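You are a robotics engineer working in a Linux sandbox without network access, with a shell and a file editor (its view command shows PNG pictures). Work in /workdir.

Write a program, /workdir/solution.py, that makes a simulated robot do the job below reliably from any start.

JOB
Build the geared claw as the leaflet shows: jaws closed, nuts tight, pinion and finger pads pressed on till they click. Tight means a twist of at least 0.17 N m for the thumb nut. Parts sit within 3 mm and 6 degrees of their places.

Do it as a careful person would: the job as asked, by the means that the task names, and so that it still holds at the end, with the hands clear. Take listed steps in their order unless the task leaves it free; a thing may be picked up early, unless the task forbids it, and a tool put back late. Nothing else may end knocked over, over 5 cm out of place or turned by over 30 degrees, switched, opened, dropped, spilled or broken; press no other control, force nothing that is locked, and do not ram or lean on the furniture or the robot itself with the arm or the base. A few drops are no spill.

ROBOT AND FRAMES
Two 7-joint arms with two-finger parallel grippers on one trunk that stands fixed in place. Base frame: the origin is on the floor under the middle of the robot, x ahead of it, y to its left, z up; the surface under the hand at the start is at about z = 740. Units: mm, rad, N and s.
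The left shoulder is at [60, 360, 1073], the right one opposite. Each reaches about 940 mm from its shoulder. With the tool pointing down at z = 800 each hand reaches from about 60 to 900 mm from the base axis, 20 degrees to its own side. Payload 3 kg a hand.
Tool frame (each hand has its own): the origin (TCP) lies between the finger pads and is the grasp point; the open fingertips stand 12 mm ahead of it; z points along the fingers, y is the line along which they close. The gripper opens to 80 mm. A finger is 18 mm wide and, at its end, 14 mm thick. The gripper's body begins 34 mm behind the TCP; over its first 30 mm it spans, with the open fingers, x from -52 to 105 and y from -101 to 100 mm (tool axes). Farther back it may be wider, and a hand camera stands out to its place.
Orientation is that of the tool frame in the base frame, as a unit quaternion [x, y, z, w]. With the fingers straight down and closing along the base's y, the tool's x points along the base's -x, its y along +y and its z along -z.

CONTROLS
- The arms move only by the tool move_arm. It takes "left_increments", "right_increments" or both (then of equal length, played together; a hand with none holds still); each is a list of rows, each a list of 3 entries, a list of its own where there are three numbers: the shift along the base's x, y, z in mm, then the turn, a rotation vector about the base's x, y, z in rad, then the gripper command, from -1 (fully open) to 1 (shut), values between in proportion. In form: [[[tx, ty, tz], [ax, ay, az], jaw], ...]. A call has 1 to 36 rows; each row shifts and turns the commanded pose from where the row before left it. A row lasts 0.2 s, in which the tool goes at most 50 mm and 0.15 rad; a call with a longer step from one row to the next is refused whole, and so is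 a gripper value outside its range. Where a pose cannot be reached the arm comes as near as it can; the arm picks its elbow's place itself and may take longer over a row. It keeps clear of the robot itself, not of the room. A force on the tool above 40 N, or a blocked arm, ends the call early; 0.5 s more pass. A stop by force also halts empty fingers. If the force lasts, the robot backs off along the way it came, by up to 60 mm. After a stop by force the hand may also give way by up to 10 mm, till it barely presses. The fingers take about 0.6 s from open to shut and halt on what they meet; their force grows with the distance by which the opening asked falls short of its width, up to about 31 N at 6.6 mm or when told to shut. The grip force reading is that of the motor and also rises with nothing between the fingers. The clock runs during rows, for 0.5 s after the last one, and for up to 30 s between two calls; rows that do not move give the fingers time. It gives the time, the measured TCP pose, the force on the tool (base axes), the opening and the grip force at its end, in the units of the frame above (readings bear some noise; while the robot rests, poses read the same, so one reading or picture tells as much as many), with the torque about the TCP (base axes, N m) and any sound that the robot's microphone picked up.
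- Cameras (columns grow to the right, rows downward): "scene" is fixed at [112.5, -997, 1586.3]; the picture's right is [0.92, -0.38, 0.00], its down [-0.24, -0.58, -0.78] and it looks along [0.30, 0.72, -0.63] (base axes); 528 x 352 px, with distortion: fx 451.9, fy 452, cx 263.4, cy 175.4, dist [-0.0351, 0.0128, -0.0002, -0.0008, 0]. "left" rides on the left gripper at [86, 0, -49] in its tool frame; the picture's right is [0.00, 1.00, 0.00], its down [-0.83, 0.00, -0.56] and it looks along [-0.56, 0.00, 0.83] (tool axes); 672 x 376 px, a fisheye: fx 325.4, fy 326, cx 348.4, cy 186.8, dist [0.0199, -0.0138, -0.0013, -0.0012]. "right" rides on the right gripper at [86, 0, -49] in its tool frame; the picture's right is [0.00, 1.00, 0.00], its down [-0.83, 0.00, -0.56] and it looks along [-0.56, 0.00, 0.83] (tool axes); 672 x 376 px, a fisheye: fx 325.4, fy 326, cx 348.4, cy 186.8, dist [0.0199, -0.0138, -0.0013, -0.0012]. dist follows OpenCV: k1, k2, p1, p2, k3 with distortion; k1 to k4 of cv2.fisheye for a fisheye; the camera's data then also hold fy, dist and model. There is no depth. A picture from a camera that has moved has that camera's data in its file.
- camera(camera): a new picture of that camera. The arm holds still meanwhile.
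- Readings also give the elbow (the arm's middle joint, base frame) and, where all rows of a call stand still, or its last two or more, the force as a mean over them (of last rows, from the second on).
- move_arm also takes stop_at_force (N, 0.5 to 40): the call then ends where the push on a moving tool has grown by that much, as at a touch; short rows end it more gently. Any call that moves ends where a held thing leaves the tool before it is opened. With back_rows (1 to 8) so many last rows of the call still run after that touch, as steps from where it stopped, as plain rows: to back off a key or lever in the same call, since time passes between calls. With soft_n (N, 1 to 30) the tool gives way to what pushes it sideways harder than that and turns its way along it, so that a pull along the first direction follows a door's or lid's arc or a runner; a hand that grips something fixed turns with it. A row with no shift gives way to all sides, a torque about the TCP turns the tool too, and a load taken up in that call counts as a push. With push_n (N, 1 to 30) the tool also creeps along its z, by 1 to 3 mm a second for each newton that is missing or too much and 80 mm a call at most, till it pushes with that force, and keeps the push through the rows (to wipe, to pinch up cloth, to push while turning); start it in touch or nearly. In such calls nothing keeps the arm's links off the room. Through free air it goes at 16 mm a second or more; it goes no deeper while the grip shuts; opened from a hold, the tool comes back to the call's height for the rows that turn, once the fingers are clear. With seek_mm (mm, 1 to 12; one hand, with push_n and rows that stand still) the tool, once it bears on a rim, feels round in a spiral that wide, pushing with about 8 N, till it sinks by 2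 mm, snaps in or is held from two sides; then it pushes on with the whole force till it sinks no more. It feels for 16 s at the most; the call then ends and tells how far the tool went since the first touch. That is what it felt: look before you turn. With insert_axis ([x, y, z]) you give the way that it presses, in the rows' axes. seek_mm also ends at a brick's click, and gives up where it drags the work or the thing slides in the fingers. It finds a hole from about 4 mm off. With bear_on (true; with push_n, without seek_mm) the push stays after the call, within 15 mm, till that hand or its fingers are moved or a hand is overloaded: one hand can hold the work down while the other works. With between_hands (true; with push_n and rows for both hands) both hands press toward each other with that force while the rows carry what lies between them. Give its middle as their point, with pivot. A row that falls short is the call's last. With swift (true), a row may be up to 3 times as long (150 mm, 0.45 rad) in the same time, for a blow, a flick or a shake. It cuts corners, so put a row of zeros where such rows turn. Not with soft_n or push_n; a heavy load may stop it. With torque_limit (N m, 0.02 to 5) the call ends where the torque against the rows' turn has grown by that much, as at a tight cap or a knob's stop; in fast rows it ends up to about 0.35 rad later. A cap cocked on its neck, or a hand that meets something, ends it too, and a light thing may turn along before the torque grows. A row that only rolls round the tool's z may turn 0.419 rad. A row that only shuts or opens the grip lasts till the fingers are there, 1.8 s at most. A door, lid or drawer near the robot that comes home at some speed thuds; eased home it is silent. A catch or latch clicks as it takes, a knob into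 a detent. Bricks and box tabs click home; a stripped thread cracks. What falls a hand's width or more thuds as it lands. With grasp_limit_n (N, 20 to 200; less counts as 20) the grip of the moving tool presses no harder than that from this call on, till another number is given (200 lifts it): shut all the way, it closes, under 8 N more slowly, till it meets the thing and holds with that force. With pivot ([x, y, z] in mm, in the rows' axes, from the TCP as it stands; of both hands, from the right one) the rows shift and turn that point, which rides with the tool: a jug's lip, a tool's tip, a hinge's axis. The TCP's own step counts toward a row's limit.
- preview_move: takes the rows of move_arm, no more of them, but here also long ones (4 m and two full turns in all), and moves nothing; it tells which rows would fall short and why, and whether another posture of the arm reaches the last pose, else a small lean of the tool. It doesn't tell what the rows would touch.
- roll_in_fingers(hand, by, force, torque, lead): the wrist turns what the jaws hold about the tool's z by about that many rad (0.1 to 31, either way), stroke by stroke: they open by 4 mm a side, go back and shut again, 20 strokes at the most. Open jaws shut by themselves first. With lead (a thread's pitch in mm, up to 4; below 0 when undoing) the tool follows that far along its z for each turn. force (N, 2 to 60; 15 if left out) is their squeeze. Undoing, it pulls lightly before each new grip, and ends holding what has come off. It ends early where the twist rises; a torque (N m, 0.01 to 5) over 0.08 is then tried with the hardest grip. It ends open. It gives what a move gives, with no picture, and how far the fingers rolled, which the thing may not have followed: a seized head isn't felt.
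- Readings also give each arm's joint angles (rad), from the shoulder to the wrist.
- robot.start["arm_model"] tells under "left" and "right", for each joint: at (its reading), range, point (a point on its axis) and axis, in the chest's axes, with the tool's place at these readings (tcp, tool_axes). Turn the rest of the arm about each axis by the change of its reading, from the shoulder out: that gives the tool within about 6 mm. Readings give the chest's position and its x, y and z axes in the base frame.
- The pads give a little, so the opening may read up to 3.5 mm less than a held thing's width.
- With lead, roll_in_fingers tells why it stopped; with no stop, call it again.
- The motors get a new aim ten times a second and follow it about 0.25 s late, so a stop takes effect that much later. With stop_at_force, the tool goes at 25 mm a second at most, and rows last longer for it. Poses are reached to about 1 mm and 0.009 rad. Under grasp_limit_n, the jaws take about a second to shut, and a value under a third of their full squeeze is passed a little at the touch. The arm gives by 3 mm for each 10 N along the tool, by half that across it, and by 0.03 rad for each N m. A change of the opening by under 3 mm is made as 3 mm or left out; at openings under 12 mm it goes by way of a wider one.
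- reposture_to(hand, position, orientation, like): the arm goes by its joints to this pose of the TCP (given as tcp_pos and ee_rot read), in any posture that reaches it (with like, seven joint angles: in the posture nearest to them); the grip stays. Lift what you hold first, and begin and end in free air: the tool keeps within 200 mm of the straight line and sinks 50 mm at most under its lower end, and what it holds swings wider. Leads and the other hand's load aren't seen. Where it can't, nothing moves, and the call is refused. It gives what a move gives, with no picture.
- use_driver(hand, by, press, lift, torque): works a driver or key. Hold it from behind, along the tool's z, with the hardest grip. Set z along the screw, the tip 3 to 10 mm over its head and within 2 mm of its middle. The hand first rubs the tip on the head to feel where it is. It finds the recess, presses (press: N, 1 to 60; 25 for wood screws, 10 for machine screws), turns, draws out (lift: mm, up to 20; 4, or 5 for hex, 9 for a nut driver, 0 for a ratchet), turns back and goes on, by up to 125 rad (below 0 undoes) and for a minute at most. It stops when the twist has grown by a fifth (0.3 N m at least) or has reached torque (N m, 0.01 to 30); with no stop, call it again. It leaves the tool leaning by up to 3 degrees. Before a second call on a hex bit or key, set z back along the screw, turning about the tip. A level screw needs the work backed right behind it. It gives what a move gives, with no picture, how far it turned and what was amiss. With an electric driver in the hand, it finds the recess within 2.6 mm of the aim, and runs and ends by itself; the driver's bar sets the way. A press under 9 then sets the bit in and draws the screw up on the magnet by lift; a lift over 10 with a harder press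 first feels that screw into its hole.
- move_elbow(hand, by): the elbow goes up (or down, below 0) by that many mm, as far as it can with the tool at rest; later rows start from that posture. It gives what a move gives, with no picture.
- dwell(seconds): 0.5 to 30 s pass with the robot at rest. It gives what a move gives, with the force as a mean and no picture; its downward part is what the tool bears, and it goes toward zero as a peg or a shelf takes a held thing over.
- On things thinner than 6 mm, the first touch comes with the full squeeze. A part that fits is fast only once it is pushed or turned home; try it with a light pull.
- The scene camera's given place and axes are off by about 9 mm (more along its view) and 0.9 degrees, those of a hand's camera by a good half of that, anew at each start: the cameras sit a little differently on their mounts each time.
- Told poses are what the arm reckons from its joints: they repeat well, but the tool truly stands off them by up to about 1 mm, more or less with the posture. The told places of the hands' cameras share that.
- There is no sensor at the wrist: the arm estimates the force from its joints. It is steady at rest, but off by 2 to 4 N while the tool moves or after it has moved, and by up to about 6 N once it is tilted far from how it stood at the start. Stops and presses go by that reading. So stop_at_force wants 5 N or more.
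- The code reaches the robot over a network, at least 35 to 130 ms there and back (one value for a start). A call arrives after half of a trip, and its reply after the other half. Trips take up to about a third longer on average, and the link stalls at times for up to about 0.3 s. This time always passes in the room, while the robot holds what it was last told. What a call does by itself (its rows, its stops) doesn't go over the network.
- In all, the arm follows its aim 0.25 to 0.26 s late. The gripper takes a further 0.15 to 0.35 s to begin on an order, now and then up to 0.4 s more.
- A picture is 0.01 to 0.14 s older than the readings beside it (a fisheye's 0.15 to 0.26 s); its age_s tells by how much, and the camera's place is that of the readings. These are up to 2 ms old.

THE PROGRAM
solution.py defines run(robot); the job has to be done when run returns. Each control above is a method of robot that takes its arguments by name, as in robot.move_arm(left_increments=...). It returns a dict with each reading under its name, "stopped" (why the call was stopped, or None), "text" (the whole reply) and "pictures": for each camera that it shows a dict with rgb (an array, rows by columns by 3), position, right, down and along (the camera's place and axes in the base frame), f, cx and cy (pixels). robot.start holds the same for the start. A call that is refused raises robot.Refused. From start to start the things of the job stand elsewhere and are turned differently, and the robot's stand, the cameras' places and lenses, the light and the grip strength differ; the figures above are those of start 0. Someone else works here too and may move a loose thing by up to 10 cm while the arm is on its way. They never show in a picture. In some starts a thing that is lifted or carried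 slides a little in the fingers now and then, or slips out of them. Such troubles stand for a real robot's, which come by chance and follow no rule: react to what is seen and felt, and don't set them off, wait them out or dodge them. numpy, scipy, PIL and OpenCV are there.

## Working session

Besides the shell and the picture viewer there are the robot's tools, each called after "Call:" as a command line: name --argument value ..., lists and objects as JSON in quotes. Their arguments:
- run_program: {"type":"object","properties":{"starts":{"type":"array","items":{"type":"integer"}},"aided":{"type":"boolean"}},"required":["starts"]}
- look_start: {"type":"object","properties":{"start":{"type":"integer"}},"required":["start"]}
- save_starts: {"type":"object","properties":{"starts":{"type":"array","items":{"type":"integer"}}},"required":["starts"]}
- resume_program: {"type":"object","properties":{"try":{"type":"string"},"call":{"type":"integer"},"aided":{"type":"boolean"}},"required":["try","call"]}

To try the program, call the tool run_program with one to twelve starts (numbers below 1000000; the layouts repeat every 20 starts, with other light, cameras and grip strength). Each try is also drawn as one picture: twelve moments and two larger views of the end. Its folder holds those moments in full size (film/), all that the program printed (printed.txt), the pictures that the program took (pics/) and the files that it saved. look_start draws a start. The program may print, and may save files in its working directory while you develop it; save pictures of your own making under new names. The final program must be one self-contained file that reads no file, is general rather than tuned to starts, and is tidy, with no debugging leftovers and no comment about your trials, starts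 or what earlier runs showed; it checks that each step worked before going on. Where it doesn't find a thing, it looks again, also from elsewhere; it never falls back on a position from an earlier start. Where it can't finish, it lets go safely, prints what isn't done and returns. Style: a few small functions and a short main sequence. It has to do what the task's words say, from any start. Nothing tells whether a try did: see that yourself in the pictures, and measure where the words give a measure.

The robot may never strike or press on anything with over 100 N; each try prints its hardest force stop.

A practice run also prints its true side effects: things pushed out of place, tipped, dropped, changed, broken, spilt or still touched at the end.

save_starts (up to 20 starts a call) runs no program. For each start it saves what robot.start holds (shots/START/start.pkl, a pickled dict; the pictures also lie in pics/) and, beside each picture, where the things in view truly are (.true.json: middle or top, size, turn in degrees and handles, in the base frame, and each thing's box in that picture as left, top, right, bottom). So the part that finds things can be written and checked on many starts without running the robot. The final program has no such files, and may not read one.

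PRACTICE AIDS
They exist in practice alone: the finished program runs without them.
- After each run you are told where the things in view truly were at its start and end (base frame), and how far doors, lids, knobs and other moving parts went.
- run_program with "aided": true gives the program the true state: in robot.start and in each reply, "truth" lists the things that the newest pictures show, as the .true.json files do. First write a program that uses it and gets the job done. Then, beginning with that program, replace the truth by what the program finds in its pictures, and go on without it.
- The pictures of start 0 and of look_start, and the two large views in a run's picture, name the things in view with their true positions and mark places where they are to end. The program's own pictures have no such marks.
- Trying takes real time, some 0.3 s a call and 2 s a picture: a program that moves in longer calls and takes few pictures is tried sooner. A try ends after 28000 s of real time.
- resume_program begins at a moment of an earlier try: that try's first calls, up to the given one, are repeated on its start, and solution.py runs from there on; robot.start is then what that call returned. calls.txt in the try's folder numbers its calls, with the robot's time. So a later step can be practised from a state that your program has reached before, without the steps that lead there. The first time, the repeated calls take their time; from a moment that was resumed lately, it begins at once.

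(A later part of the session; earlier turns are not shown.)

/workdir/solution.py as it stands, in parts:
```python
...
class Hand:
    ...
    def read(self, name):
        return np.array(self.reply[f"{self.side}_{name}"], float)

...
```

```bash
cd /workdir && cat src/s5_plan.py src/s6_job.py
```

```text
# ---------------------------------------------------------------- planning

PLAY = 9.0    # how much wider than a part the fingers open


@dataclass
class Plan:
    hand: Hand
    hold: np.ndarray       # the tool's pose in the part's frame
    width: float
    target: np.ndarray     # the pose that the part is carried to
    seats: bool            # whether that is its seat, or a place on the board to grip it anew


def holds(part, grips, tilts, offsets, skews=(0,)):
    """Ways to grip a part from above with the pads about level: (hold, width, tilt to its axis, offset)."""
    spins = range(0, 360, 180 if part.kind.period >= 180 else 15)
    for (point, yaw, width), spin, tilt, skew in product(grips, spins, tilts, skews):
        axes = attitude(yaw + spin, tilt) @ turn("z", skew)
        _, closing, pointing = part.where[2, :3] @ axes
        if abs(closing) < 0.15 and pointing < -0.55:
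            for x, z in offsets:
                hold = pose(point - axes @ [x, 0, z], axes)
                if not part.kind.shape.contains(apply(hold, finger_faces(width + 2))).any():
                    yield hold, width, tilt, (x, z, skew)


def effort(bench, hand, tool):
    return max(hand.strain(tool), hand.strain(bench.over(tool)))


def easiest(bench, tools):
    """The hand and the tool pose that go together with the least effort."""
    return min(product(bench.hands, tools), key=lambda choice: effort(bench, *choice))


def verified(bench, part, plan):
    """Asks the robot whether its arm can follow the whole plan."""
    pick, place = part.where @ plan.hold, plan.target @ plan.hold
    bench.make_way(plan.hand)
    return plan.hand.reaches(*bench.route(plan.hand, plan.hand.tool, pick), *bench.route(plan.hand, pick, place))


def seating_plans(bench, part, jitter):
    """Plans that take an upright part straight to its seat, with the most room first."""
    seats = [part.seat @ pose(axes=turn("z", spin)) for spin in np.arange(0, 360, part.kind.period or 30)]
    at_seat = bench.relief(1, part)
    for margin, gap in ((6, 1.4), (4, 1.4), (2, 1.4), (2, 0.4)):
        relief, ranked = bench.relief(margin, part), []
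        for hold, width, _, (_, depth, _) in holds(part, part.kind.grips[:1], [0], grid([0], np.arange(7, 11.1, 0.5))):
            if not relief.clears(part.where @ hold, width + PLAY, gap):
                continue
            able = [hand for hand in bench.hands if effort(bench, hand, part.where @ hold) < 1]
            for hand, seat in product(able, seats):
                efforts = [effort(bench, hand, where @ hold) for where in (part.where, seat)]
                if max(efforts) < 1:
                    cost = max(efforts) + 0.3 * sum(efforts) + depth / 2 - 0.3 * (hand is bench.busy) + jitter()
                    ranked.append((cost, Plan(hand, hold, width, seat, True)))
        for _, plan in sorted(ranked, key=lambda entry: entry[0]):
            if at_seat.clears(plan.target @ plan.hold, plan.width + PLAY):
                yield plan


def free_spots(bench, part):
    """Roomy places on the board that both arms reach with ease, the best first."""
    relief = bench.relief(0, part)
    taken = relief.heights > bench.level(BOARD_Z) + 3
    relief.heights = cv2.distanceTransform(np.uint8(~taken), cv2.DIST_L2, 3)
    spots = apply(bench.board, grid(range(-160, 101, 20), range(-280, 281, 20), [BOARD_Z]))
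    room = relief.at(spots) - part.kind.shape.radius
    reach = np.array([max(abs(np.linalg.norm(spot - hand.shoulder) - 600) for hand in bench.hands) for spot in spots])
    costs = reach / 200 - np.minimum(room, 60) / 40
    while (room > 10).any():
        best = spots[np.where(room > 10, costs, np.inf).argmin()]
        room[np.linalg.norm(spots - best, axis=1) < 35] = 0
        yield best


def resting(shape, spot, axes):
    """The pose in which a shape with this attitude touches down on a spot."""
    lowest = (np.vstack(shape.corners) @ axes[2]).min()
    return pose(spot - (axes @ shape.middle) * [1, 1, 0] - lowest * UP, axes)


def handy(bench, part, where, relief):
    """Whether a pose suits the next grip, which rights a lying part and seats any other."""
    if 60 < lean(where) < 160:
        slanted = pose(apply(where, part.kind.shape.middle) + 10 * UP, attitude(heading(where[:, 2]), 50))
        return effort(bench, *easiest(bench, [slanted])) < 0.9 and relief.clears(slanted, 40)
    point, yaw, _ = part.kind.grips[0]
    grips = [pose(point, attitude(yaw + spin)) for spin in (0, 180)]
    ends = pose(where[:3, 3], turn("z", heading(where[:, 0]))), part.seat
    return part.kind.period < 180 or any(max(effort(bench, hand, end @ grip) for end in ends) < 0.95
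                                         for hand, grip in product(bench.hands, grips))


def set_downs(bench, hand, part, hold, width, slant, spots, relief):
    """Poses on the board in which the hand, at this tilt and roll, can leave a part that it holds so."""
    second_best = []
    for spot in spots:
        targets = [resting(part.kind.shape, spot, attitude(yaw, *slant) @ hold[:3, :3].T) for yaw in range(0, 360, 20)]
        for target in sorted(targets, key=lambda target: effort(bench, hand, target @ hold)):
            if effort(bench, hand, target @ hold) < 0.95 and relief.clears(target @ hold, width + PLAY, 0.5):
                if handy(bench, part, target, relief):
                    yield target
                else:
                    second_best.append(target)
    yield from second_best


def righting_plans(bench, part, jitter):
    """Plans that leave a part on a free spot: upright if possible, else as near to that as it will lie."""
    now, ranked = lean(part.where), []
    leans = [(left, left / 25) for left in (0, 6, 12, 20, 30, 40, 55) if left <= min(part.kind.steady, now + 1)]
    leans += [(90, 6), (96, 6.3)] * int(now > 60) + [(180, 12)] * int(now > 115)
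    offsets, skews = grid((0, 4, -4, 8, -8), (4, 6, 8, 10, 11.5)), (0, 10, -10) if 15 < now < 165 else (0,)
    for hold, width, tilt, (x, z, skew) in holds(part, part.kind.grips, range(-180, 180, 5), offsets, skews):
        first = angles_of(part.where @ hold)[1]
        cost = first ** 2 / 3000 + x ** 2 / 50 + (z - 5) ** 2 / 30 + abs(skew) / 8 + jitter()
        for (left, penalty), side in product(leans, (1, -1)):
            last = wrap(tilt + side * left)
            if -38 < min(first, last) and max(first, last) < 58:
                ranked.append((cost + penalty + last ** 2 / 3000, hold, width, last))
    ranked.sort(key=lambda entry: entry[0])
    near, wide = bench.relief(2, part), bench.relief(5, part)
    spots = list(islice(free_spots(bench, part), 8))
    for _, hold, width, last in ranked:
        pick = part.where @ hold
        flat = resting(part.kind.shape, np.zeros(3), attitude(0, last) @ hold[:3, :3].T) @ hold
        if apply(flat, hand_points(round(width + PLAY)))[:, 2].min() > 0.7 and near.clears(pick, width + PLAY):
            hand, _ = easiest(bench, [pick])
            if effort(bench, hand, pick) < 1:
                for target in islice(set_downs(bench, hand, part, hold, width, [last], spots, wide), 2):
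                    yield Plan(hand, hold, width, target, False)


def parking(bench, hand, part, hold, width):
    """Poses on free spots in which a part that is held so can be left, to stand or fall upright if it will."""
    _, closing, pointing = hold[2, :3]
    tilt = np.clip(angles_of(hold)[1], -30, 45) if pointing < -0.5 else 0
    roll = 20 * np.sign(closing) if abs(closing) > 0.7 else 0
    spots = [spot + lift * UP for spot in islice(free_spots(bench, part), 8) for lift in (0, 2.5, 5, 10)]
    return set_downs(bench, hand, part, hold, width, (tilt, roll), spots, bench.relief(4, part))


def pinches(part):
    """Ways to pinch a part from straight above, however it lies: (how insecure, tool pose, width)."""
    points = apply(part.where, part.kind.shape.skin) - part.middle
    for yaw in range(0, 180, 10):
        local = points @ attitude(yaw)
        for x, z in grid(np.arange(-60, 61, 4), local[:, 2].min() + np.arange(-9, 28, 1.5)):
            outer, inner = (local[(np.abs(local[:, 0] - x) < half) & (local[:, 2] - z < tip)]
                            for half, tip in ((10.5, 12.5), (6, 9.1)))
            if len(inner) > 3 and 5.5 < np.ptp(outer[:, 1]) < 66:
                low, high = outer[:, 1].min(), outer[:, 1].max()
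                one, other = (outer[np.abs(outer[:, 1] - y) < 0.8][:, ::2] for y in (low, high))
                askew = np.linalg.norm(one[:, None] - other, axis=2).min() / (high - low)
                cost = 4 * askew + (high - low - np.ptp(inner[:, 1])) / 3 + abs(x) / 25 + abs(z - 2) / 20
                for axes in (attitude(yaw), attitude(yaw + 180)):
                    yield cost, pose(part.middle + attitude(yaw) @ [x, (low + high) / 2, z], axes), high - low


def rescue_plans(bench, part, jitter):
    """Plans that fetch a part out of an awkward place by any pinch that the fingers have room for."""
    relief = bench.relief(1, part)
    for _, pick, width in sorted(pinches(part), key=lambda entry: entry[0] + jitter()):
        if relief.clears(pick, width + PLAY, 0.6):
            hand, hold = easiest(bench, [pick])[0], inverse(part.where) @ pick
            if effort(bench, hand, pick) < 1:
                for target in islice(parking(bench, hand, part, hold, width), 1):
                    yield Plan(hand, hold, width, target, False)


def make_plan(bench, part, failures):
    """The best plan that the arm can follow; after failures others get their chance."""
    dice = np.random.default_rng(failures)

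    def jitter():
        return 0.2 * min(failures, 3) * dice.random()

    direct = seating_plans(bench, part, jitter) if lean(part.where) < 15 else ()
    righting, rescue = righting_plans(bench, part, jitter), rescue_plans(bench, part, jitter)
    for plan in chain(islice(direct, 12), islice(righting, 40), islice(rescue, 20)):
        if verified(bench, part, plan):
            return plan
    raise Trouble(f"there is no way to grip the {part.kind.name}")


# ---------------------------------------------------------------- handling

def reach_for(bench, part, plan, views):
    """Brings the open fingers round a part, aiming by a last look at it."""
    hand, shape = plan.hand, part.kind.shape
    hand.opening = plan.width + PLAY
    bench.travel(hand, raised(part.where @ plan.hold, 32))
    view, others = hand.look(), bench.around(part.middle, part)
    alike = [earlier for earlier in views[:1] if earlier.lens is hand.lens]
    part.where = fit(shape, part.where, [view] + alike, (1.5, 1.5, 0.4, 0, 0, 2 * bool(part.kind.period)), others)
    if match(shape, part.where, [view], others) < 0.2:
        raise Trouble(f"the {part.kind.name} has moved")
    hand.move(raised(part.where @ plan.hold, 26), step=4)
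    if hand.lower(part.where @ plan.hold, 4.0) > 2.5:
        raise Trouble(f"the fingers met something beside the {part.kind.name}")


def pick_up(bench, part, plan):
    hand = plan.hand
    x, _, z = (inverse(hand.tool) @ part.where @ plan.hold)[:3, 3]
    hand.grip(0)
    if not -4 < hand.width - plan.width < 2:
        raise Trouble(f"the grip on the {part.kind.name} is not right")
    hand.load = part, pose([x, 0, z]) @ inverse(plan.hold)
    hand.move(bench.over(hand.tool), step=20)


def check_load(bench, hand, view):
    """Sees how the part lies in the fingers, along which it may have slid and between which it may have turned."""
    part, held = hand.load
    shape, pads = part.kind.shape, view.tool @ pose([0, 0, 8])
    others = bench.around(view.tool[:3, 3], part)
    ways = [pads @ nudge([0, 0, z, 0, tilt, 0]) @ pose([0, 0, -8]) @ held
            for z, tilt in grid((0, 1.5, -1.5, 3, -3, 4.5), (0, -4, 4, -8, 8, -12, 12, -17, 17))]
    start = max(ways, key=lambda way: match(shape, way, [view], others))
    slid = fit(shape, start, [view], (0.3, 0.3, 2, 0.5, 3, 0.5), others, pads)
    steady = fit(shape, ways[0], [view], (0.7, 0.2, 0.3, 0, 0.5, 0.3), others, pads)
    quality, part.where = max((match(shape, slid, [view], others) - 0.08, slid),
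                              (match(shape, steady, [view], others), steady), key=lambda entry: entry[0])
    hand.load = part, inverse(view.tool) @ part.where
    if quality < 0.12:
        raise Trouble(f"the {part.kind.name} does not lie in the fingers as it should")


def let_go(bench, hand):
    if hand.load:
        hand.load[0].where = hand.tool @ hand.load[1]
    hand.load = None
    if hand.opening < hand.width - 0.5:
        hand.grip(min(80, hand.width + PLAY + 1))
    hand.move(bench.over(hand.tool), step=20)


def set_down(bench, hand, target):
    bench.travel(hand, raised(target @ inverse(hand.load[1]), 45))
    if hand.lower(target @ inverse(hand.load[1]), 4.0) > 12:
        raise Trouble("something lies in the way")
    let_go(bench, hand)


def put_away(bench, hand):
    """Sets what the hand holds down on a free spot, or failing that on whatever is below."""
    hand.play(hand.path([bench.over(hand.tool)], 10))
    tried = [hand.tool]
    for target in parking(bench, hand, hand.load[0], inverse(hand.load[1]), hand.width):
        if hand.load and len(tried) < 4 and all(np.linalg.norm((target - other)[:2, 3]) > 30 for other in tried):
            tried.append(target)
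            with suppress(Trouble):
                return set_down(bench, hand, target)
    if hand.load:
        hand.lower(raised(hand.tool, bench.level(TABLE_Z) - hand.tool[2, 3]), 5)


def recover(bench):
    """Frees both hands."""
    for hand in bench.hands:
        with suppress(Trouble):
            if hand.load:
                put_away(bench, hand)
        with suppress(Trouble):
            let_go(bench, hand)


# ---------------------------------------------------------------- the job

def slide_on(bench, hand, goal):
    """Lowers the held part onto its seat, feeling round for the hole where it catches."""
    if hand.lower(raised(goal, -1)) < 3:
        return
    for _ in range(3):
        hand.stay(3, push_n=12, seek_mm=4)
        left = hand.tool[2, 3] - goal[2, 3]
        if left < 4.5:
            return
    raise Trouble(f"it stays {left:.0f} mm above its seat")


def press_on(bench, hand, goal):
    """Presses a push fit in, harder until it clicks, feeling round for the hole if it does not enter."""
    clicks = hand.clicks
    hand.lower(goal)
    for force in (16, 22, 25, 28, 30):
        if hand.clicks > clicks:
            return
        if force > 16 and hand.tool[2, 3] - goal[2, 3] > 5:
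            hand.stay(3, push_n=force, seek_mm=4)
        else:
            hand.stay(10, push_n=force)
    if hand.clicks <= clicks and hand.tool[2, 3] - goal[2, 3] > 3:
        raise Trouble("it does not go on")


def tighten(hand):
    for _ in range(6):
        hand.act("roll_in_fingers", hand=hand.side, by=31, lead=1, torque=0.3, force=15)
        if "torque asked for" in hand.reply["text"]:
            return
    raise Trouble("it does not get tight")


def screw_on(bench, hand, goal):
    """Starts a nut on its thread and turns it until it is tight."""
    slide_on(bench, hand, raised(goal, 7))
    part, held = hand.load
    part.where, hand.load, hand.opening = goal @ held, None, hand.width + PLAY
    tighten(hand)


@dataclass
class Step:
    name: str
    kind: Kind
    place: tuple           # on the base, or on the carrier
    entry: float           # how far above its seat it is still clear of everything
    fasten: object
    carrier: str = ""
    gearing: float = 0.0   # how far it turns for each degree of the red jaw


STEPS = (
    Step("servo", SERVOS, (60.9, 18.95, -16), 16, slide_on),
    Step("left spacer", SPACERS, (BOLT_X, BOLT_Y, 0), 39, slide_on),
    Step("right spacer", SPACERS, (BOLT_X, -BOLT_Y, 0), 39, slide_on),
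    Step("red jaw", RED_JAWS, (BOLT_X, BOLT_Y, 10), 29, slide_on),
    Step("green jaw", GREEN_JAWS, (BOLT_X, -BOLT_Y, 10), 29, slide_on, gearing=-1),
    Step("bridge", BRIDGES, (BOLT_X, 0, 20), 19, slide_on),
    Step("left thumb nut", NUTS, (BOLT_X, BOLT_Y, 26), 13, screw_on),
    Step("right thumb nut", NUTS, (BOLT_X, -BOLT_Y, 26), 13, screw_on),
    Step("pinion", PINIONS, (0, 5.3, 26), 10, press_on, "servo", gearing=-4 / 3),
    Step("red finger pad", PADS, (PIN_X, -PIN_Y, 9.5), 9, press_on, "red jaw"),
    Step("green finger pad", PADS, (PIN_X, PIN_Y, 9.5), 9, press_on, "green jaw"),
)


def swing_of(bench, name):
    """By how much a mounted part is turned against the base."""
    return heading((inverse(bench.base) @ bench.mounted[name].where)[:, 0])


def seat_of(bench, step):
    carrier = bench.mounted[step.carrier].where if step.carrier else bench.base
    yaw = heading(bench.base[:, 0]) + (step.gearing and step.gearing * swing_of(bench, "red jaw"))
    return pose(apply(carrier, step.place), turn("z", yaw))


def follow_claw(bench, views):
    """Updates the base, which has play in its holder, and the servo and jaws, which have play on it."""
    before, middle = bench.base, bench.base[:3, 3]
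    bench.base = fit(BASE, before, views, (1.5, 1.5, 0.5, 0, 0, 1), bench.around(middle)[2:], reaches=(5, 3, 2))
    for part in bench.mounted.values():
        part.where = bench.base @ inverse(before) @ part.where
    for name in {"servo", "red jaw", "green jaw"} & set(bench.mounted):
        part = bench.mounted[name]
        shape, others = part.kind.shape, bench.around(part.middle, part)
        if name != "servo":
            ways = [part.where @ pose(axes=turn("z", yaw)) for yaw in sorted(np.arange(-24, 25, 1.5), key=abs)]
            part.where = max(ways, key=lambda way: match(shape, way, views, others))
        part.where = fit(shape, part.where, views, (0.2, 0.2, 0, 0, 0, 1.5), others, part.where)
    for step in STEPS:
        if step.carrier and step.name in bench.mounted:
            bench.mounted[step.name].where = seat_of(bench, step)


def put_on(bench, step, plan):
    """Carries the held part over its seat, aims by what the camera sees there, and fastens it."""
    hand = plan.hand
    spin = inverse(hand.load[0].seat) @ plan.target
    bench.travel(hand, raised(plan.target @ inverse(hand.load[1]), step.entry + 12))
    view = hand.look()
    check_load(bench, hand, view)
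    follow_claw(bench, [view])
    part, held = hand.load
    goal = seat_of(bench, step) @ spin @ inverse(held)
    off_axis = step.fasten is not slide_on and np.hypot(*held[:2, 3]) > 2
    if lean(goal) < 175 or off_axis or not bench.relief(0, part).clears(goal, plan.width, -0.5):
        raise Trouble("it has slid too far in the fingers")
    hand.move(raised(goal, step.entry + 4), step=4)
    step.fasten(bench, hand, goal)
    if step.fasten is not slide_on:
        bench.mounted[step.name] = part
    elif np.hypot(*held[:2, 3]) > 10:
        check_load(bench, hand, hand.look())
        if lean(part.where) > 5:
            raise Trouble("it has caught and turned in the fingers")
    let_go(bench, hand)


def misfit(bench, step, part, views):
    """How far a part is from its seat, in mm, with every two degrees of lean or turn counting as one."""
    seat, shape, others = seat_of(bench, step), part.kind.shape, bench.around(part.middle, part)
    found = []
    for lift in np.arange(0, step.entry + 2, 2):
        where = fit(shape, raised(seat, lift), views, (1, 1, 1, 2, 2, 3 * bool(part.kind.period)), others)
        found.append((match(shape, where, views, others) - 0.003 * lift, where))
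    quality, where = max(found, key=lambda entry: entry[0])
    off = inverse(seat) @ where
    return max(np.linalg.norm(off[:3, 3]), lean(off) / 2, abs(heading(off[:, 0])) / 2) if quality > 0.25 else np.inf


def look_at_claw(bench, point):
    """Two close views of a point of the claw, if possible by the hand that is there."""
    for hand in sorted(bench.hands, key=lambda hand: hand is not bench.busy):
        views = list(islice(close_views(bench, hand, point), 2))
        if len(views) == 2:
            follow_claw(bench, views)
            return views
    raise Trouble("the claw cannot be seen")


def bring_to_seat(bench, step, part, failures):
    """Takes a part to its seat, by way of the board if it has to be gripped anew; gives views of it there."""
    for regrips in range(5):
        views, part.seat = examine(bench, part), seat_of(bench, step)
        off = np.linalg.norm((part.where - part.seat)[:3, 3])
        if off < 3 and step.kind is not NUTS:
            follow_claw(bench, views)
            if misfit(bench, step, part, views) < 2.2:
                return views
        plan = make_plan(bench, part, failures + regrips // 3)
        reach_for(bench, part, plan, views)
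        if not plan.seats:
            pick_up(bench, part, plan)
            set_down(bench, plan.hand, plan.target)
            continue
        if off < 5 and step.kind is NUTS:
            tighten(plan.hand)
            let_go(bench, plan.hand)
        else:
            pick_up(bench, part, plan)
            put_on(bench, step, plan)
        return look_at_claw(bench, part.middle + 8 * UP)
    raise Trouble("the part does not come upright")


def attempt(bench, step, failures):
    if not bench.loose(step.kind):
        raise Trouble("the part was not found")
    part = min(bench.loose(step.kind), key=lambda part: np.linalg.norm(part.middle - seat_of(bench, step)[:3, 3]))
    views = bring_to_seat(bench, step, part, failures)
    if misfit(bench, step, part, views) > 2.2 and step.name not in bench.mounted:
        raise Trouble("it does not sit right")
    part.where, bench.mounted[step.name] = seat_of(bench, step), part


TRIES = 8


def mount(bench, step):
    for failures in range(TRIES):
        try:
            return attempt(bench, step, failures)
        except Trouble as trouble:
            print(f"{step.name}: {trouble}")
            recover(bench)
            if step.name in bench.mounted:
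                return
            with suppress(Trouble):
                survey(bench, look_again(bench, failures))
    raise Trouble(f"the {step.name} could not be fitted")


def press_down(bench, part):
    top = part.where[:3, 3] + (part.kind.shape.skin[:, 2].max() + 12) * UP
    hand, tips = easiest(bench, [pose(top, attitude(heading(bench.base[:, 0]) + yaw)) for yaw in (90, -90)])
    hand.opening = 0.0
    bench.travel(hand, raised(tips, 15))
    hand.lower(tips)
    hand.stay(10, push_n=26)
    hand.move(bench.over(tips), step=20)


def press_home(bench):
    """Presses on the push fits while one has not clicked or has popped out; tells if all are home."""
    pressed = [bench.mounted[step.name] for step in STEPS if step.fasten is press_on and step.name in bench.mounted]
    for part in pressed[::-1] * 2:
        if bench.clicks() < len(pressed):
            with suppress(Trouble):
                press_down(bench, part)
    return bench.clicks() >= len(pressed)


def pinch_tips(bench, swing):
    """Draws the jaws' tips together by their pins or pads."""
    span = 2 * (BOLT_Y - PIN_Y) + (16.4 if "red finger pad" in bench.mounted else 4.4)
    hand, tips = easiest(bench, [bench.base @ pose([BOLT_X + PIN_X, 0, 33.5], attitude(yaw)) for yaw in (0, 180)])
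    hand.opening = min(80, span + 14 + 3.2 * swing)
    bench.travel(hand, raised(tips, 25))
    if hand.lower(tips) < 3:
        hand.grip(span)
        hand.grip(span + 14)
    hand.move(bench.over(tips), step=20)


def close_jaws(bench):
    """Closes the jaws if they have swung open; tells if they are closed."""
    for tolerance in (1.0, 1.3, 1.6, 2.0):
        with suppress(Trouble):
            look_at_claw(bench, apply(bench.base, [BOLT_X + PIN_X / 2, 0, 25]))
            red, green = swing_of(bench, "red jaw"), swing_of(bench, "green jaw")
            if max(abs(red), abs(green), green - red) < tolerance:
                return True
            pinch_tips(bench, max(abs(red), abs(green)))
    return False


def build(bench):
    take_stock(bench)
    for step in STEPS:
        if step.kind is PINIONS:
            close_jaws(bench)
        mount(bench, step)
        press_home(bench)
    if not close_jaws(bench):
        raise Trouble("the jaws do not close fully")
    if not press_home(bench):
        raise Trouble("a push fit has not clicked home")


def run(robot):
    bench = Bench(robot)
    try:
        build(bench)
        print("The claw is built.")
    except Trouble as trouble:
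        missing = [step.name for step in STEPS if step.name not in bench.mounted]
        print(f"Not finished: {trouble}. Not fitted: {', '.join(missing) or 'nothing'}.")
        if bench.base is not None:
            recover(bench)
    for hand in bench.hands:
        with suppress(Trouble):
            bench.park(hand)
```

```bash
cd /workdir && python3 - <<'E'
import ast,re,collections
src=open('solution.py').read()
t=ast.parse(src)
names=collections.Counter(re.findall(r'[A-Za-z_][A-Za-z_0-9]*',src))
defs=[]
for n in ast.walk(t):
    if isinstance(n,(ast.FunctionDef,ast.ClassDef)): defs.append(n.name)
    if isinstance(n,(ast.Import,ast.ImportFrom)): defs+= [a.asname or a.name for a in n.names]
for n in t.body:
    if isinstance(n,ast.Assign):
        for x in ast.walk(n.targets[0]):
            if isinstance(x,ast.Name): defs.append(x.id)
print('unused',[d for d in defs if names[d]<2])
for f in ast.walk(t):
    if isinstance(f,ast.FunctionDef):
        used={x.id for x in ast.walk(f) if isinstance(x,ast.Name) and isinstance(x.ctx,ast.Load)}
        st={x.id for x in ast.walk(f) if isinstance(x,ast.Name) and isinstance(x.ctx,ast.Store)}
        args={a.arg for a in f.args.args}
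        u=(st|args)-used-{'_','self'}
        if u: print(f.name,u)
print([(i+1,len(l)) for i,l in enumerate(src.splitlines()) if len(l)>120])
print(re.findall(r'.*(?:truth|open\(|pickle|\.json).*',src))
E
cp solution.py v/final_a.py; ls v
```

```text
unused ['run']
slide_on {'bench'}
press_on {'bench'}
[(790, 121), (949, 122)]
[]
a.png
b.png
final_a.py
leaf.png
leaf0.png
leaf1.png
leaf2.png
scenes0.png
scenes1.png
scenes2.png
scenes3.png
```

Call:
run_program --starts '[102,103,104,108,109,110,111,112]'

```text
start 102: the program ran to its end; ended at 1530 s after 449 calls; force stops 0; side effects: none; picture: runs/021_start102/film.png
truly, at the start (base frame, mm): micro servo middle [495.0, 149.0, 770.0], turned -101.0 degrees; bridge plate middle [355.0, -190.0, 765.0], turned -90.0 degrees; red jaw middle [496.0, 220.0, 771.0], turned -90.0 degrees; nylon spacer middle [403.0, 276.0, 759.0], turned 69.0 degrees; green jaw middle [496.0, -160.0, 771.0], turned -90.0 degrees; nylon spacer middle [524.0, 272.0, 759.0], turned 3.0 degrees; white pinion middle [325.0, -70.0, 764.0], turned -21.0 degrees; thumb nut middle [610.0, -144.0, 751.0], turned -179.0 degrees; finger pad middle [460.0, 145.0, 761.0], turned 90.0 degrees; thumb nut middle [441.0, -232.0, 760.0], turned -175.0 degrees; finger pad middle [390.0, 145.0, 761.0], turned 90.0 degrees; claw base middle [470.0, 30.0, 786.0], turned -90.0 degrees; claw project board middle [440.0, 30.0, 751.0], turned -90.0 degrees; geared claw leaflet middle [769.0, -26.0, 873.0], turned -101.0 degrees; orange t-shirt middle [912.0, 451.0, 1085.0], its own corners (two of the hem, then the upper outer ends) [[885.0, 493.0, 1051.0], [922.0, 454.0, 1051.0], [888.0, 342.0, 1051.0], [878.0, 420.0, 1051.0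]], the middle of its top edge [897.0, 429.0, 1120.0], 16% lying open; purple t-shirt middle [918.0, -300.0, 1085.0], its own corners (two of the hem, then the upper outer ends) [[969.0, -311.0, 1052.0], [963.0, -274.0, 1051.0], [891.0, -241.0, 1051.0], [924.0, -411.0, 1057.0]], the middle of its top edge [870.0, -313.0, 1051.0], 17% lying open
truly, at the end (base frame, mm): micro servo middle [531.0, 49.0, 778.0], turned -90.0 degrees; bridge plate middle [489.0, 30.0, 801.0], turned -90.0 degrees; red jaw middle [455.0, 54.0, 798.0], turned -89.0 degrees; green jaw middle [456.0, 6.0, 798.0], turned -90.0 degrees; white pinion middle [531.0, 54.0, 798.0], turned 58.0 degrees; thumb nut middle [489.0, 55.0, 811.0], turned 79.0 degrees; finger pad middle [403.0, 21.0, 805.0], turned 123.0 degrees; thumb nut middle [489.0, 7.0, 811.0], turned -109.0 degrees; finger pad middle [403.0, 38.0, 805.0], turned 105.0 degrees
left thumb nut: it has slipped out of the fingers
red finger pad: the finger pad has moved
The claw is built.

start 103: the program ran to its end; ended at 1283 s after 375 calls; force stops 0; side effects: none; picture: runs/021_start103/film.png
truly, at the start (base frame, mm): micro servo middle [781.0, 12.0, 770.0], turned 90.0 degrees; bridge plate middle [555.0, -240.0, 765.0], turned -90.0 degrees; red jaw middle [696.0, 170.0, 771.0], turned -90.0 degrees; nylon spacer middle [457.0, -9.0, 745.0], turned 39.0 degrees; green jaw middle [696.0, -210.0, 771.0], turned -90.0 degrees; nylon spacer middle [554.0, 320.0, 745.0], turned 172.0 degrees; white pinion middle [740.0, -130.0, 764.0], turned -90.0 degrees; thumb nut middle [466.0, -146.0, 752.0], turned -94.0 degrees; finger pad middle [660.0, 95.0, 761.0], turned 90.0 degrees; thumb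 nut middle [470.0, -207.0, 750.0], turned -96.0 degrees; finger pad middle [696.0, 101.0, 761.0], turned -167.0 degrees; claw base middle [670.0, -20.0, 786.0], turned -90.0 degrees; claw project board middle [640.0, -20.0, 751.0], turned -90.0 degrees
truly, at the end (base frame, mm): micro servo middle [732.0, 0.0, 778.0], turned -90.0 degrees; bridge plate middle [689.0, -19.0, 801.0], turned -90.0 degrees; red jaw middle [656.0, 5.0, 798.0], turned -90.0 degrees; green jaw middle [656.0, -43.0, 798.0], turned -91.0 degrees; white pinion middle [732.0, 5.0, 798.0], turned -92.0 degrees; thumb nut middle [690.0, 5.0, 811.0], turned 155.0 degrees; finger pad middle [604.0, -9.0, 805.0], turned 89.0 degrees; thumb nut middle [690.0, -43.0, 811.0], turned -17.0 degrees; finger pad middle [605.0, -27.0, 805.0], turned -137.0 degrees
The claw is built.

start 104: the program ran to its end; ended at 1391 s after 418 calls; force stops 0; side effects: none; picture: runs/021_start104/film.png
truly, at the start (base frame, mm): micro servo middle [584.0, -42.0, 770.0], turned 92.0 degrees; bridge plate middle [355.0, -240.0, 765.0], turned -90.0 degrees; red jaw middle [496.0, 170.0, 771.0], turned -90.0 degrees; nylon spacer middle [598.0, 168.0, 759.0], turned -162.0 degrees; green jaw middle [496.0, -210.0, 771.0], turned -90.0 degrees; nylon spacer middle [390.0, 173.0, 759.0], turned -134.0 degrees; white pinion middle [334.0, 13.0, 764.0], turned -147.0 degrees; thumb nut middle [397.0, -192.0, 760.0], turned 3.0 degrees; finger pad middle [507.0, 81.0, 761.0], turned -49.0 degrees; thumb nut middle [246.0, 166.0, 746.0], turned 131.0 degrees; finger pad middle [402.0, 120.0, 761.0], turned 29.0 degrees; purple t-shirt middle [918.0, -350.0, 1085.0], its own corners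 (two of the hem, then the upper outer ends) [[969.0, -361.0, 1052.0], [963.0, -324.0, 1051.0], [891.0, -291.0, 1051.0], [924.0, -462.0, 1057.0]], the middle of its top edge [869.0, -363.0, 1051.0], 17% lying open; geared claw leaflet middle [767.0, -52.0, 873.0], turned -96.0 degrees; claw base middle [470.0, -20.0, 786.0], turned -90.0 degrees; claw project board middle [440.0, -20.0, 751.0], turned -90.0 degrees; orange t-shirt middle [912.0, 401.0, 1085.0], its own corners (two of the hem, then the upper outer ends) [[885.0, 443.0, 1051.0], [922.0, 404.0, 1051.0], [888.0, 292.0, 1051.0], [878.0, 370.0, 1051.0]], the middle of its top edge [897.0, 379.0, 1120.0], 16% lying open
truly, at the end (base frame, mm): micro servo middle [532.0, -1.0, 778.0], turned -90.0 degrees; bridge plate middle [489.0, -20.0, 801.0], turned -90.0 degrees; red jaw middle [456.0, 4.0, 798.0], turned -91.0 degrees; green jaw middle [456.0, -44.0, 798.0], turned -91.0 degrees; white pinion middle [532.0, 4.0, 798.0], turned 178.0 degrees; thumb nut middle [490.0, 4.0, 811.0], turned 43.0 degrees; finger pad middle [404.0, -28.0, 805.0], turned -52.0 degrees; thumb nut middle [490.0, -44.0, 811.0], turned 123.0 degrees; finger pad middle [403.0, -10.0, 805.0], turned 27.0 degrees
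right spacer: the spacer has moved
The claw is built.

start 108: the program ran to its end; ended at 1268 s after 388 calls; force stops 0; side effects: none; picture: runs/021_start108/film.png
truly, at the start (base frame, mm): micro servo middle [479.0, 133.0, 770.0], turned -138.0 degrees; bridge plate middle [405.0, -190.0, 765.0], turned -90.0 degrees; red jaw middle [546.0, 220.0, 771.0], turned -90.0 degrees; nylon spacer middle [680.0, 168.0, 745.0], turned -163.0 degrees; green jaw middle [546.0, -160.0, 771.0], turned -90.0 degrees; nylon spacer middle [552.0, 288.0, 759.0], turned 176.0 degrees; white pinion middle [590.0, -80.0, 764.0], turned -90.0 degrees; thumb nut middle [644.0, 55.0, 760.0], turned 129.0 degrees; finger pad middle [625.0, -24.0, 761.0], turned -26.0 degrees; thumb nut middle [321.0, 3.0, 750.0], turned -67.0 degrees; finger pad middle [453.0, 179.0, 761.0], turned 96.0 degrees; claw base middle [520.0, 30.0, 786.0], turned -90.0 degrees; claw project board middle [490.0, 30.0, 751.0], turned -90.0 degrees; geared claw leaflet middle [823.0, -22.0, 873.0], turned -100.0 degrees; orange t-shirt middle [962.0, 451.0, 1085.0], its own corners (two of the hem, then the upper outer ends) [[935.0, 493.0, 1051.0], [972.0, 454.0, 1051.0], [938.0, 342.0, 1051.0], [928.0, 420.0, 1051.0]], the middle of its top edge [947.0, 429.0, 1120.0], 16% lying open
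truly, at the end (base frame, mm): micro servo middle [582.0, 51.0, 778.0], turned -90.0 degrees; bridge plate middle [539.0, 31.0, 801.0], turned -90.0 degrees; red jaw middle [506.0, 54.0, 798.0], turned -89.0 degrees; green jaw middle [505.0, 7.0, 798.0], turned -91.0 degrees; white pinion middle [582.0, 56.0, 798.0], turned -121.0 degrees; thumb nut middle [539.0, 55.0, 811.0], turned 167.0 degrees; finger pad middle [453.0, 22.0, 805.0], turned -118.0 degrees; thumb nut middle [539.0, 7.0, 811.0], turned 18.0 degrees; finger pad middle [454.0, 39.0, 805.0], turned 127.0 degrees
right spacer: the spacer has moved
The claw is built.

start 109: the program ran to its end; ended at 1259 s after 364 calls; force stops 0; side effects: none; picture: runs/021_start109/film.png
truly, at the start (base frame, mm): micro servo middle [551.0, 128.0, 770.0], turned 159.0 degrees; bridge plate middle [355.0, -190.0, 765.0], turned -90.0 degrees; red jaw middle [496.0, 220.0, 771.0], turned -90.0 degrees; nylon spacer middle [261.0, 138.0, 745.0], turned -46.0 degrees; green jaw middle [496.0, -160.0, 771.0], turned -90.0 degrees; nylon spacer middle [305.0, 105.0, 759.0], turned -86.0 degrees; white pinion middle [325.0, -6.0, 764.0], turned 158.0 degrees; thumb nut middle [345.0, -94.0, 760.0], turned 49.0 degrees; finger pad middle [408.0, 174.0, 761.0], turned -129.0 degrees; thumb nut middle [614.0, 132.0, 752.0], turned 86.0 degrees; finger pad middle [492.0, 129.0, 761.0], turned 59.0 degrees; geared claw leaflet middle [739.0, 30.0, 873.0], turned -90.0 degrees; purple t-shirt middle [918.0, -300.0, 1085.0], its own corners (two of the hem, then the upper outer ends) [[969.0, -311.0, 1052.0], [963.0, -274.0, 1051.0], [891.0, -241.0, 1051.0], [924.0, -412.0, 1057.0]],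 the middle of its top edge [869.0, -313.0, 1051.0], 17% lying open; claw base middle [470.0, 30.0, 786.0], turned -90.0 degrees; claw project board middle [440.0, 30.0, 751.0], turned -90.0 degrees
truly, at the end (base frame, mm): micro servo middle [532.0, 49.0, 778.0], turned -89.0 degrees; bridge plate middle [489.0, 31.0, 801.0], turned -90.0 degrees; red jaw middle [457.0, 55.0, 798.0], turned -90.0 degrees; green jaw middle [456.0, 7.0, 798.0], turned -90.0 degrees; nylon spacer middle [490.0, 54.0, 783.0], turned -86.0 degrees; white pinion middle [532.0, 54.0, 798.0], turned -59.0 degrees; thumb nut middle [490.0, 7.0, 811.0], turned 23.0 degrees; finger pad middle [404.0, 22.0, 805.0], turned -100.0 degrees; thumb nut middle [490.0, 55.0, 811.0], turned 42.0 degrees; finger pad middle [404.0, 40.0, 805.0], turned 60.0 degrees
The claw is built.

start 110: the program ran to its end; ended at 2032 s after 625 calls; force stops 0; side effects: none; picture: runs/021_start110/film.png
truly, at the start (base frame, mm): micro servo middle [617.0, 65.0, 770.0], turned -143.0 degrees; bridge plate middle [405.0, -290.0, 765.0], turned -90.0 degrees; red jaw middle [546.0, 120.0, 771.0], turned -90.0 degrees; nylon spacer middle [343.0, 16.0, 759.0], turned 14.0 degrees; green jaw middle [546.0, -260.0, 771.0], turned -90.0 degrees; nylon spacer middle [346.0, 57.0, 759.0], turned 67.0 degrees; white pinion middle [376.0, -109.0, 764.0], turned 89.0 degrees; thumb nut middle [316.0, -334.0, 746.0], turned 44.0 degrees; finger pad middle [633.0, -103.0, 761.0], turned 77.0 degrees; thumb nut middle [678.0, -162.0, 746.0], turned -162.0 degrees; finger pad middle [440.0, 45.0, 761.0], turned 90.0 degrees; claw base middle [520.0, -70.0, 786.0], turned -90.0 degrees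; geared claw leaflet middle [789.0, -101.0, 873.0], turned -87.0 degrees; orange t-shirt middle [962.0, 351.0, 1085.0], its own corners (two of the hem, then the upper outer ends) [[935.0, 393.0, 1051.0], [972.0, 354.0, 1051.0], [938.0, 242.0, 1051.0], [928.0, 320.0, 1051.0]], the middle of its top edge [947.0, 329.0, 1120.0], 16% lying open; claw project board middle [490.0, -70.0, 751.0], turned -90.0 degrees
truly, at the end (base frame, mm): bridge plate middle [539.0, -70.0, 801.0], turned -91.0 degrees; red jaw middle [505.0, -46.0, 798.0], turned -90.0 degrees; green jaw middle [505.0, -94.0, 798.0], turned -91.0 degrees; white pinion middle [582.0, -46.0, 798.0], turned 149.0 degrees; thumb nut middle [539.0, -94.0, 811.0], turned -100.0 degrees; finger pad middle [454.0, -78.0, 805.0], turned -162.0 degrees; thumb nut middle [539.0, -46.0, 811.0], turned 118.0 degrees; finger pad middle [453.0, -61.0, 805.0], turned 120.0 degrees
left thumb nut: there is no way to grip the thumb nut
left thumb nut: there is no way to grip the thumb nut
left thumb nut: there is no way to grip the thumb nut
left thumb nut: there is no way to grip the thumb nut
left thumb nut: there is no way to grip the thumb nut
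left thumb nut: there is no way to grip the thumb nut
left thumb nut: the thumb nut has moved
The claw is built.

start 111: the program ran to its end; ended at 1494 s after 471 calls; force stops 0; side effects: none; picture: runs/021_start111/film.png
truly, at the start (base frame, mm): micro servo middle [670.0, 17.0, 770.0], turned 175.0 degrees; bridge plate middle [455.0, -290.0, 765.0], turned -90.0 degrees; red jaw middle [596.0, 120.0, 771.0], turned -90.0 degrees; nylon spacer middle [716.0, 147.0, 750.0], turned -85.0 degrees; green jaw middle [596.0, -260.0, 771.0], turned -90.0 degrees; nylon spacer middle [507.0, 214.0, 759.0], turned -145.0 degrees; white pinion middle [640.0, -180.0, 764.0], turned -90.0 degrees; thumb nut middle [498.0, -249.0, 760.0], turned 46.0 degrees; finger pad middle [681.0, -104.0, 761.0], turned 139.0 degrees; thumb nut middle [417.0, -88.0, 760.0], turned -152.0 degrees; finger pad middle [520.0, 49.0, 761.0], turned -156.0 degrees; claw base middle [570.0, -70.0, 786.0], turned -90.0 degrees; claw project board middle [540.0, -70.0, 751.0], turned -90.0 degrees; geared claw leaflet middle [864.0, -89.0, 873.0], turned -85.0 degrees
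truly, at the end (base frame, mm): micro servo middle [633.0, -50.0, 778.0], turned -90.0 degrees; bridge plate middle [590.0, -69.0, 801.0], turned -90.0 degrees; red jaw middle [556.0, -46.0, 798.0], turned -89.0 degrees; green jaw middle [556.0, -93.0, 798.0], turned -90.0 degrees; white pinion middle [633.0, -45.0, 798.0], turned -151.0 degrees; thumb nut middle [590.0, -93.0, 811.0], turned 86.0 degrees; finger pad middle [504.0, -79.0, 805.0], turned 47.0 degrees; thumb nut middle [590.0, -45.0, 811.0], turned -122.0 degrees; finger pad middle [504.0, -61.0, 805.0], turned -155.0 degrees
left spacer: the spacer has moved
green finger pad: the fingers met something beside the finger pad
green finger pad: the fingers met something beside the finger pad
The claw is built.

start 112: the program ran to its end; ended at 1412 s after 424 calls; force stops 0; side effects: none; picture: runs/021_start112/film.png
truly, at the start (base frame, mm): micro servo middle [562.0, 46.0, 770.0], turned 58.0 degrees; bridge plate middle [405.0, -290.0, 765.0], turned -90.0 degrees; red jaw middle [546.0, 120.0, 771.0], turned -90.0 degrees; nylon spacer middle [458.0, 168.0, 759.0], turned 65.0 degrees; green jaw middle [546.0, -260.0, 771.0], turned -90.0 degrees; nylon spacer middle [538.0, 231.0, 759.0], turned 171.0 degrees; white pinion middle [378.0, -94.0, 764.0], turned 101.0 degrees; thumb nut middle [317.0, -292.0, 752.0], turned -89.0 degrees; finger pad middle [510.0, 45.0, 761.0], turned 90.0 degrees; thumb nut middle [594.0, -323.0, 760.0], turned -85.0 degrees; finger pad middle [619.0, 65.0, 761.0], turned -101.0 degrees; geared claw leaflet middle [801.0, -124.0, 873.0], turned -96.0 degrees; claw base middle [520.0, -70.0, 786.0], turned -90.0 degrees; claw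 project board middle [490.0, -70.0, 751.0], turned -90.0 degrees; orange t-shirt middle [962.0, 351.0, 1085.0], its own corners (two of the hem, then the upper outer ends) [[935.0, 393.0, 1051.0], [972.0, 354.0, 1051.0], [938.0, 242.0, 1051.0], [928.0, 320.0, 1051.0]], the middle of its top edge [947.0, 329.0, 1120.0], 16% lying open; purple t-shirt middle [968.0, -400.0, 1085.0], its own corners (two of the hem, then the upper outer ends) [[1019.0, -411.0, 1052.0], [1013.0, -374.0, 1051.0], [941.0, -341.0, 1051.0], [974.0, -511.0, 1057.0]], the middle of its top edge [920.0, -413.0, 1051.0], 17% lying open
truly, at the end (base frame, mm): bridge plate middle [539.0, -69.0, 801.0], turned -90.0 degrees; red jaw middle [506.0, -46.0, 798.0], turned -90.0 degrees; green jaw middle [506.0, -93.0, 798.0], turned -90.0 degrees; white pinion middle [582.0, -45.0, 798.0], turned 90.0 degrees; thumb nut middle [540.0, -94.0, 811.0], turned 48.0 degrees; finger pad middle [453.0, -61.0, 805.0], turned 90.0 degrees; thumb nut middle [539.0, -46.0, 811.0], turned -80.0 degrees; finger pad middle [454.0, -78.0, 805.0], turned -70.0 degrees
right thumb nut: the thumb nut is not where it was
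right thumb nut: the thumb nut is not where it was
right thumb nut: the part was not found
The claw is built.
```

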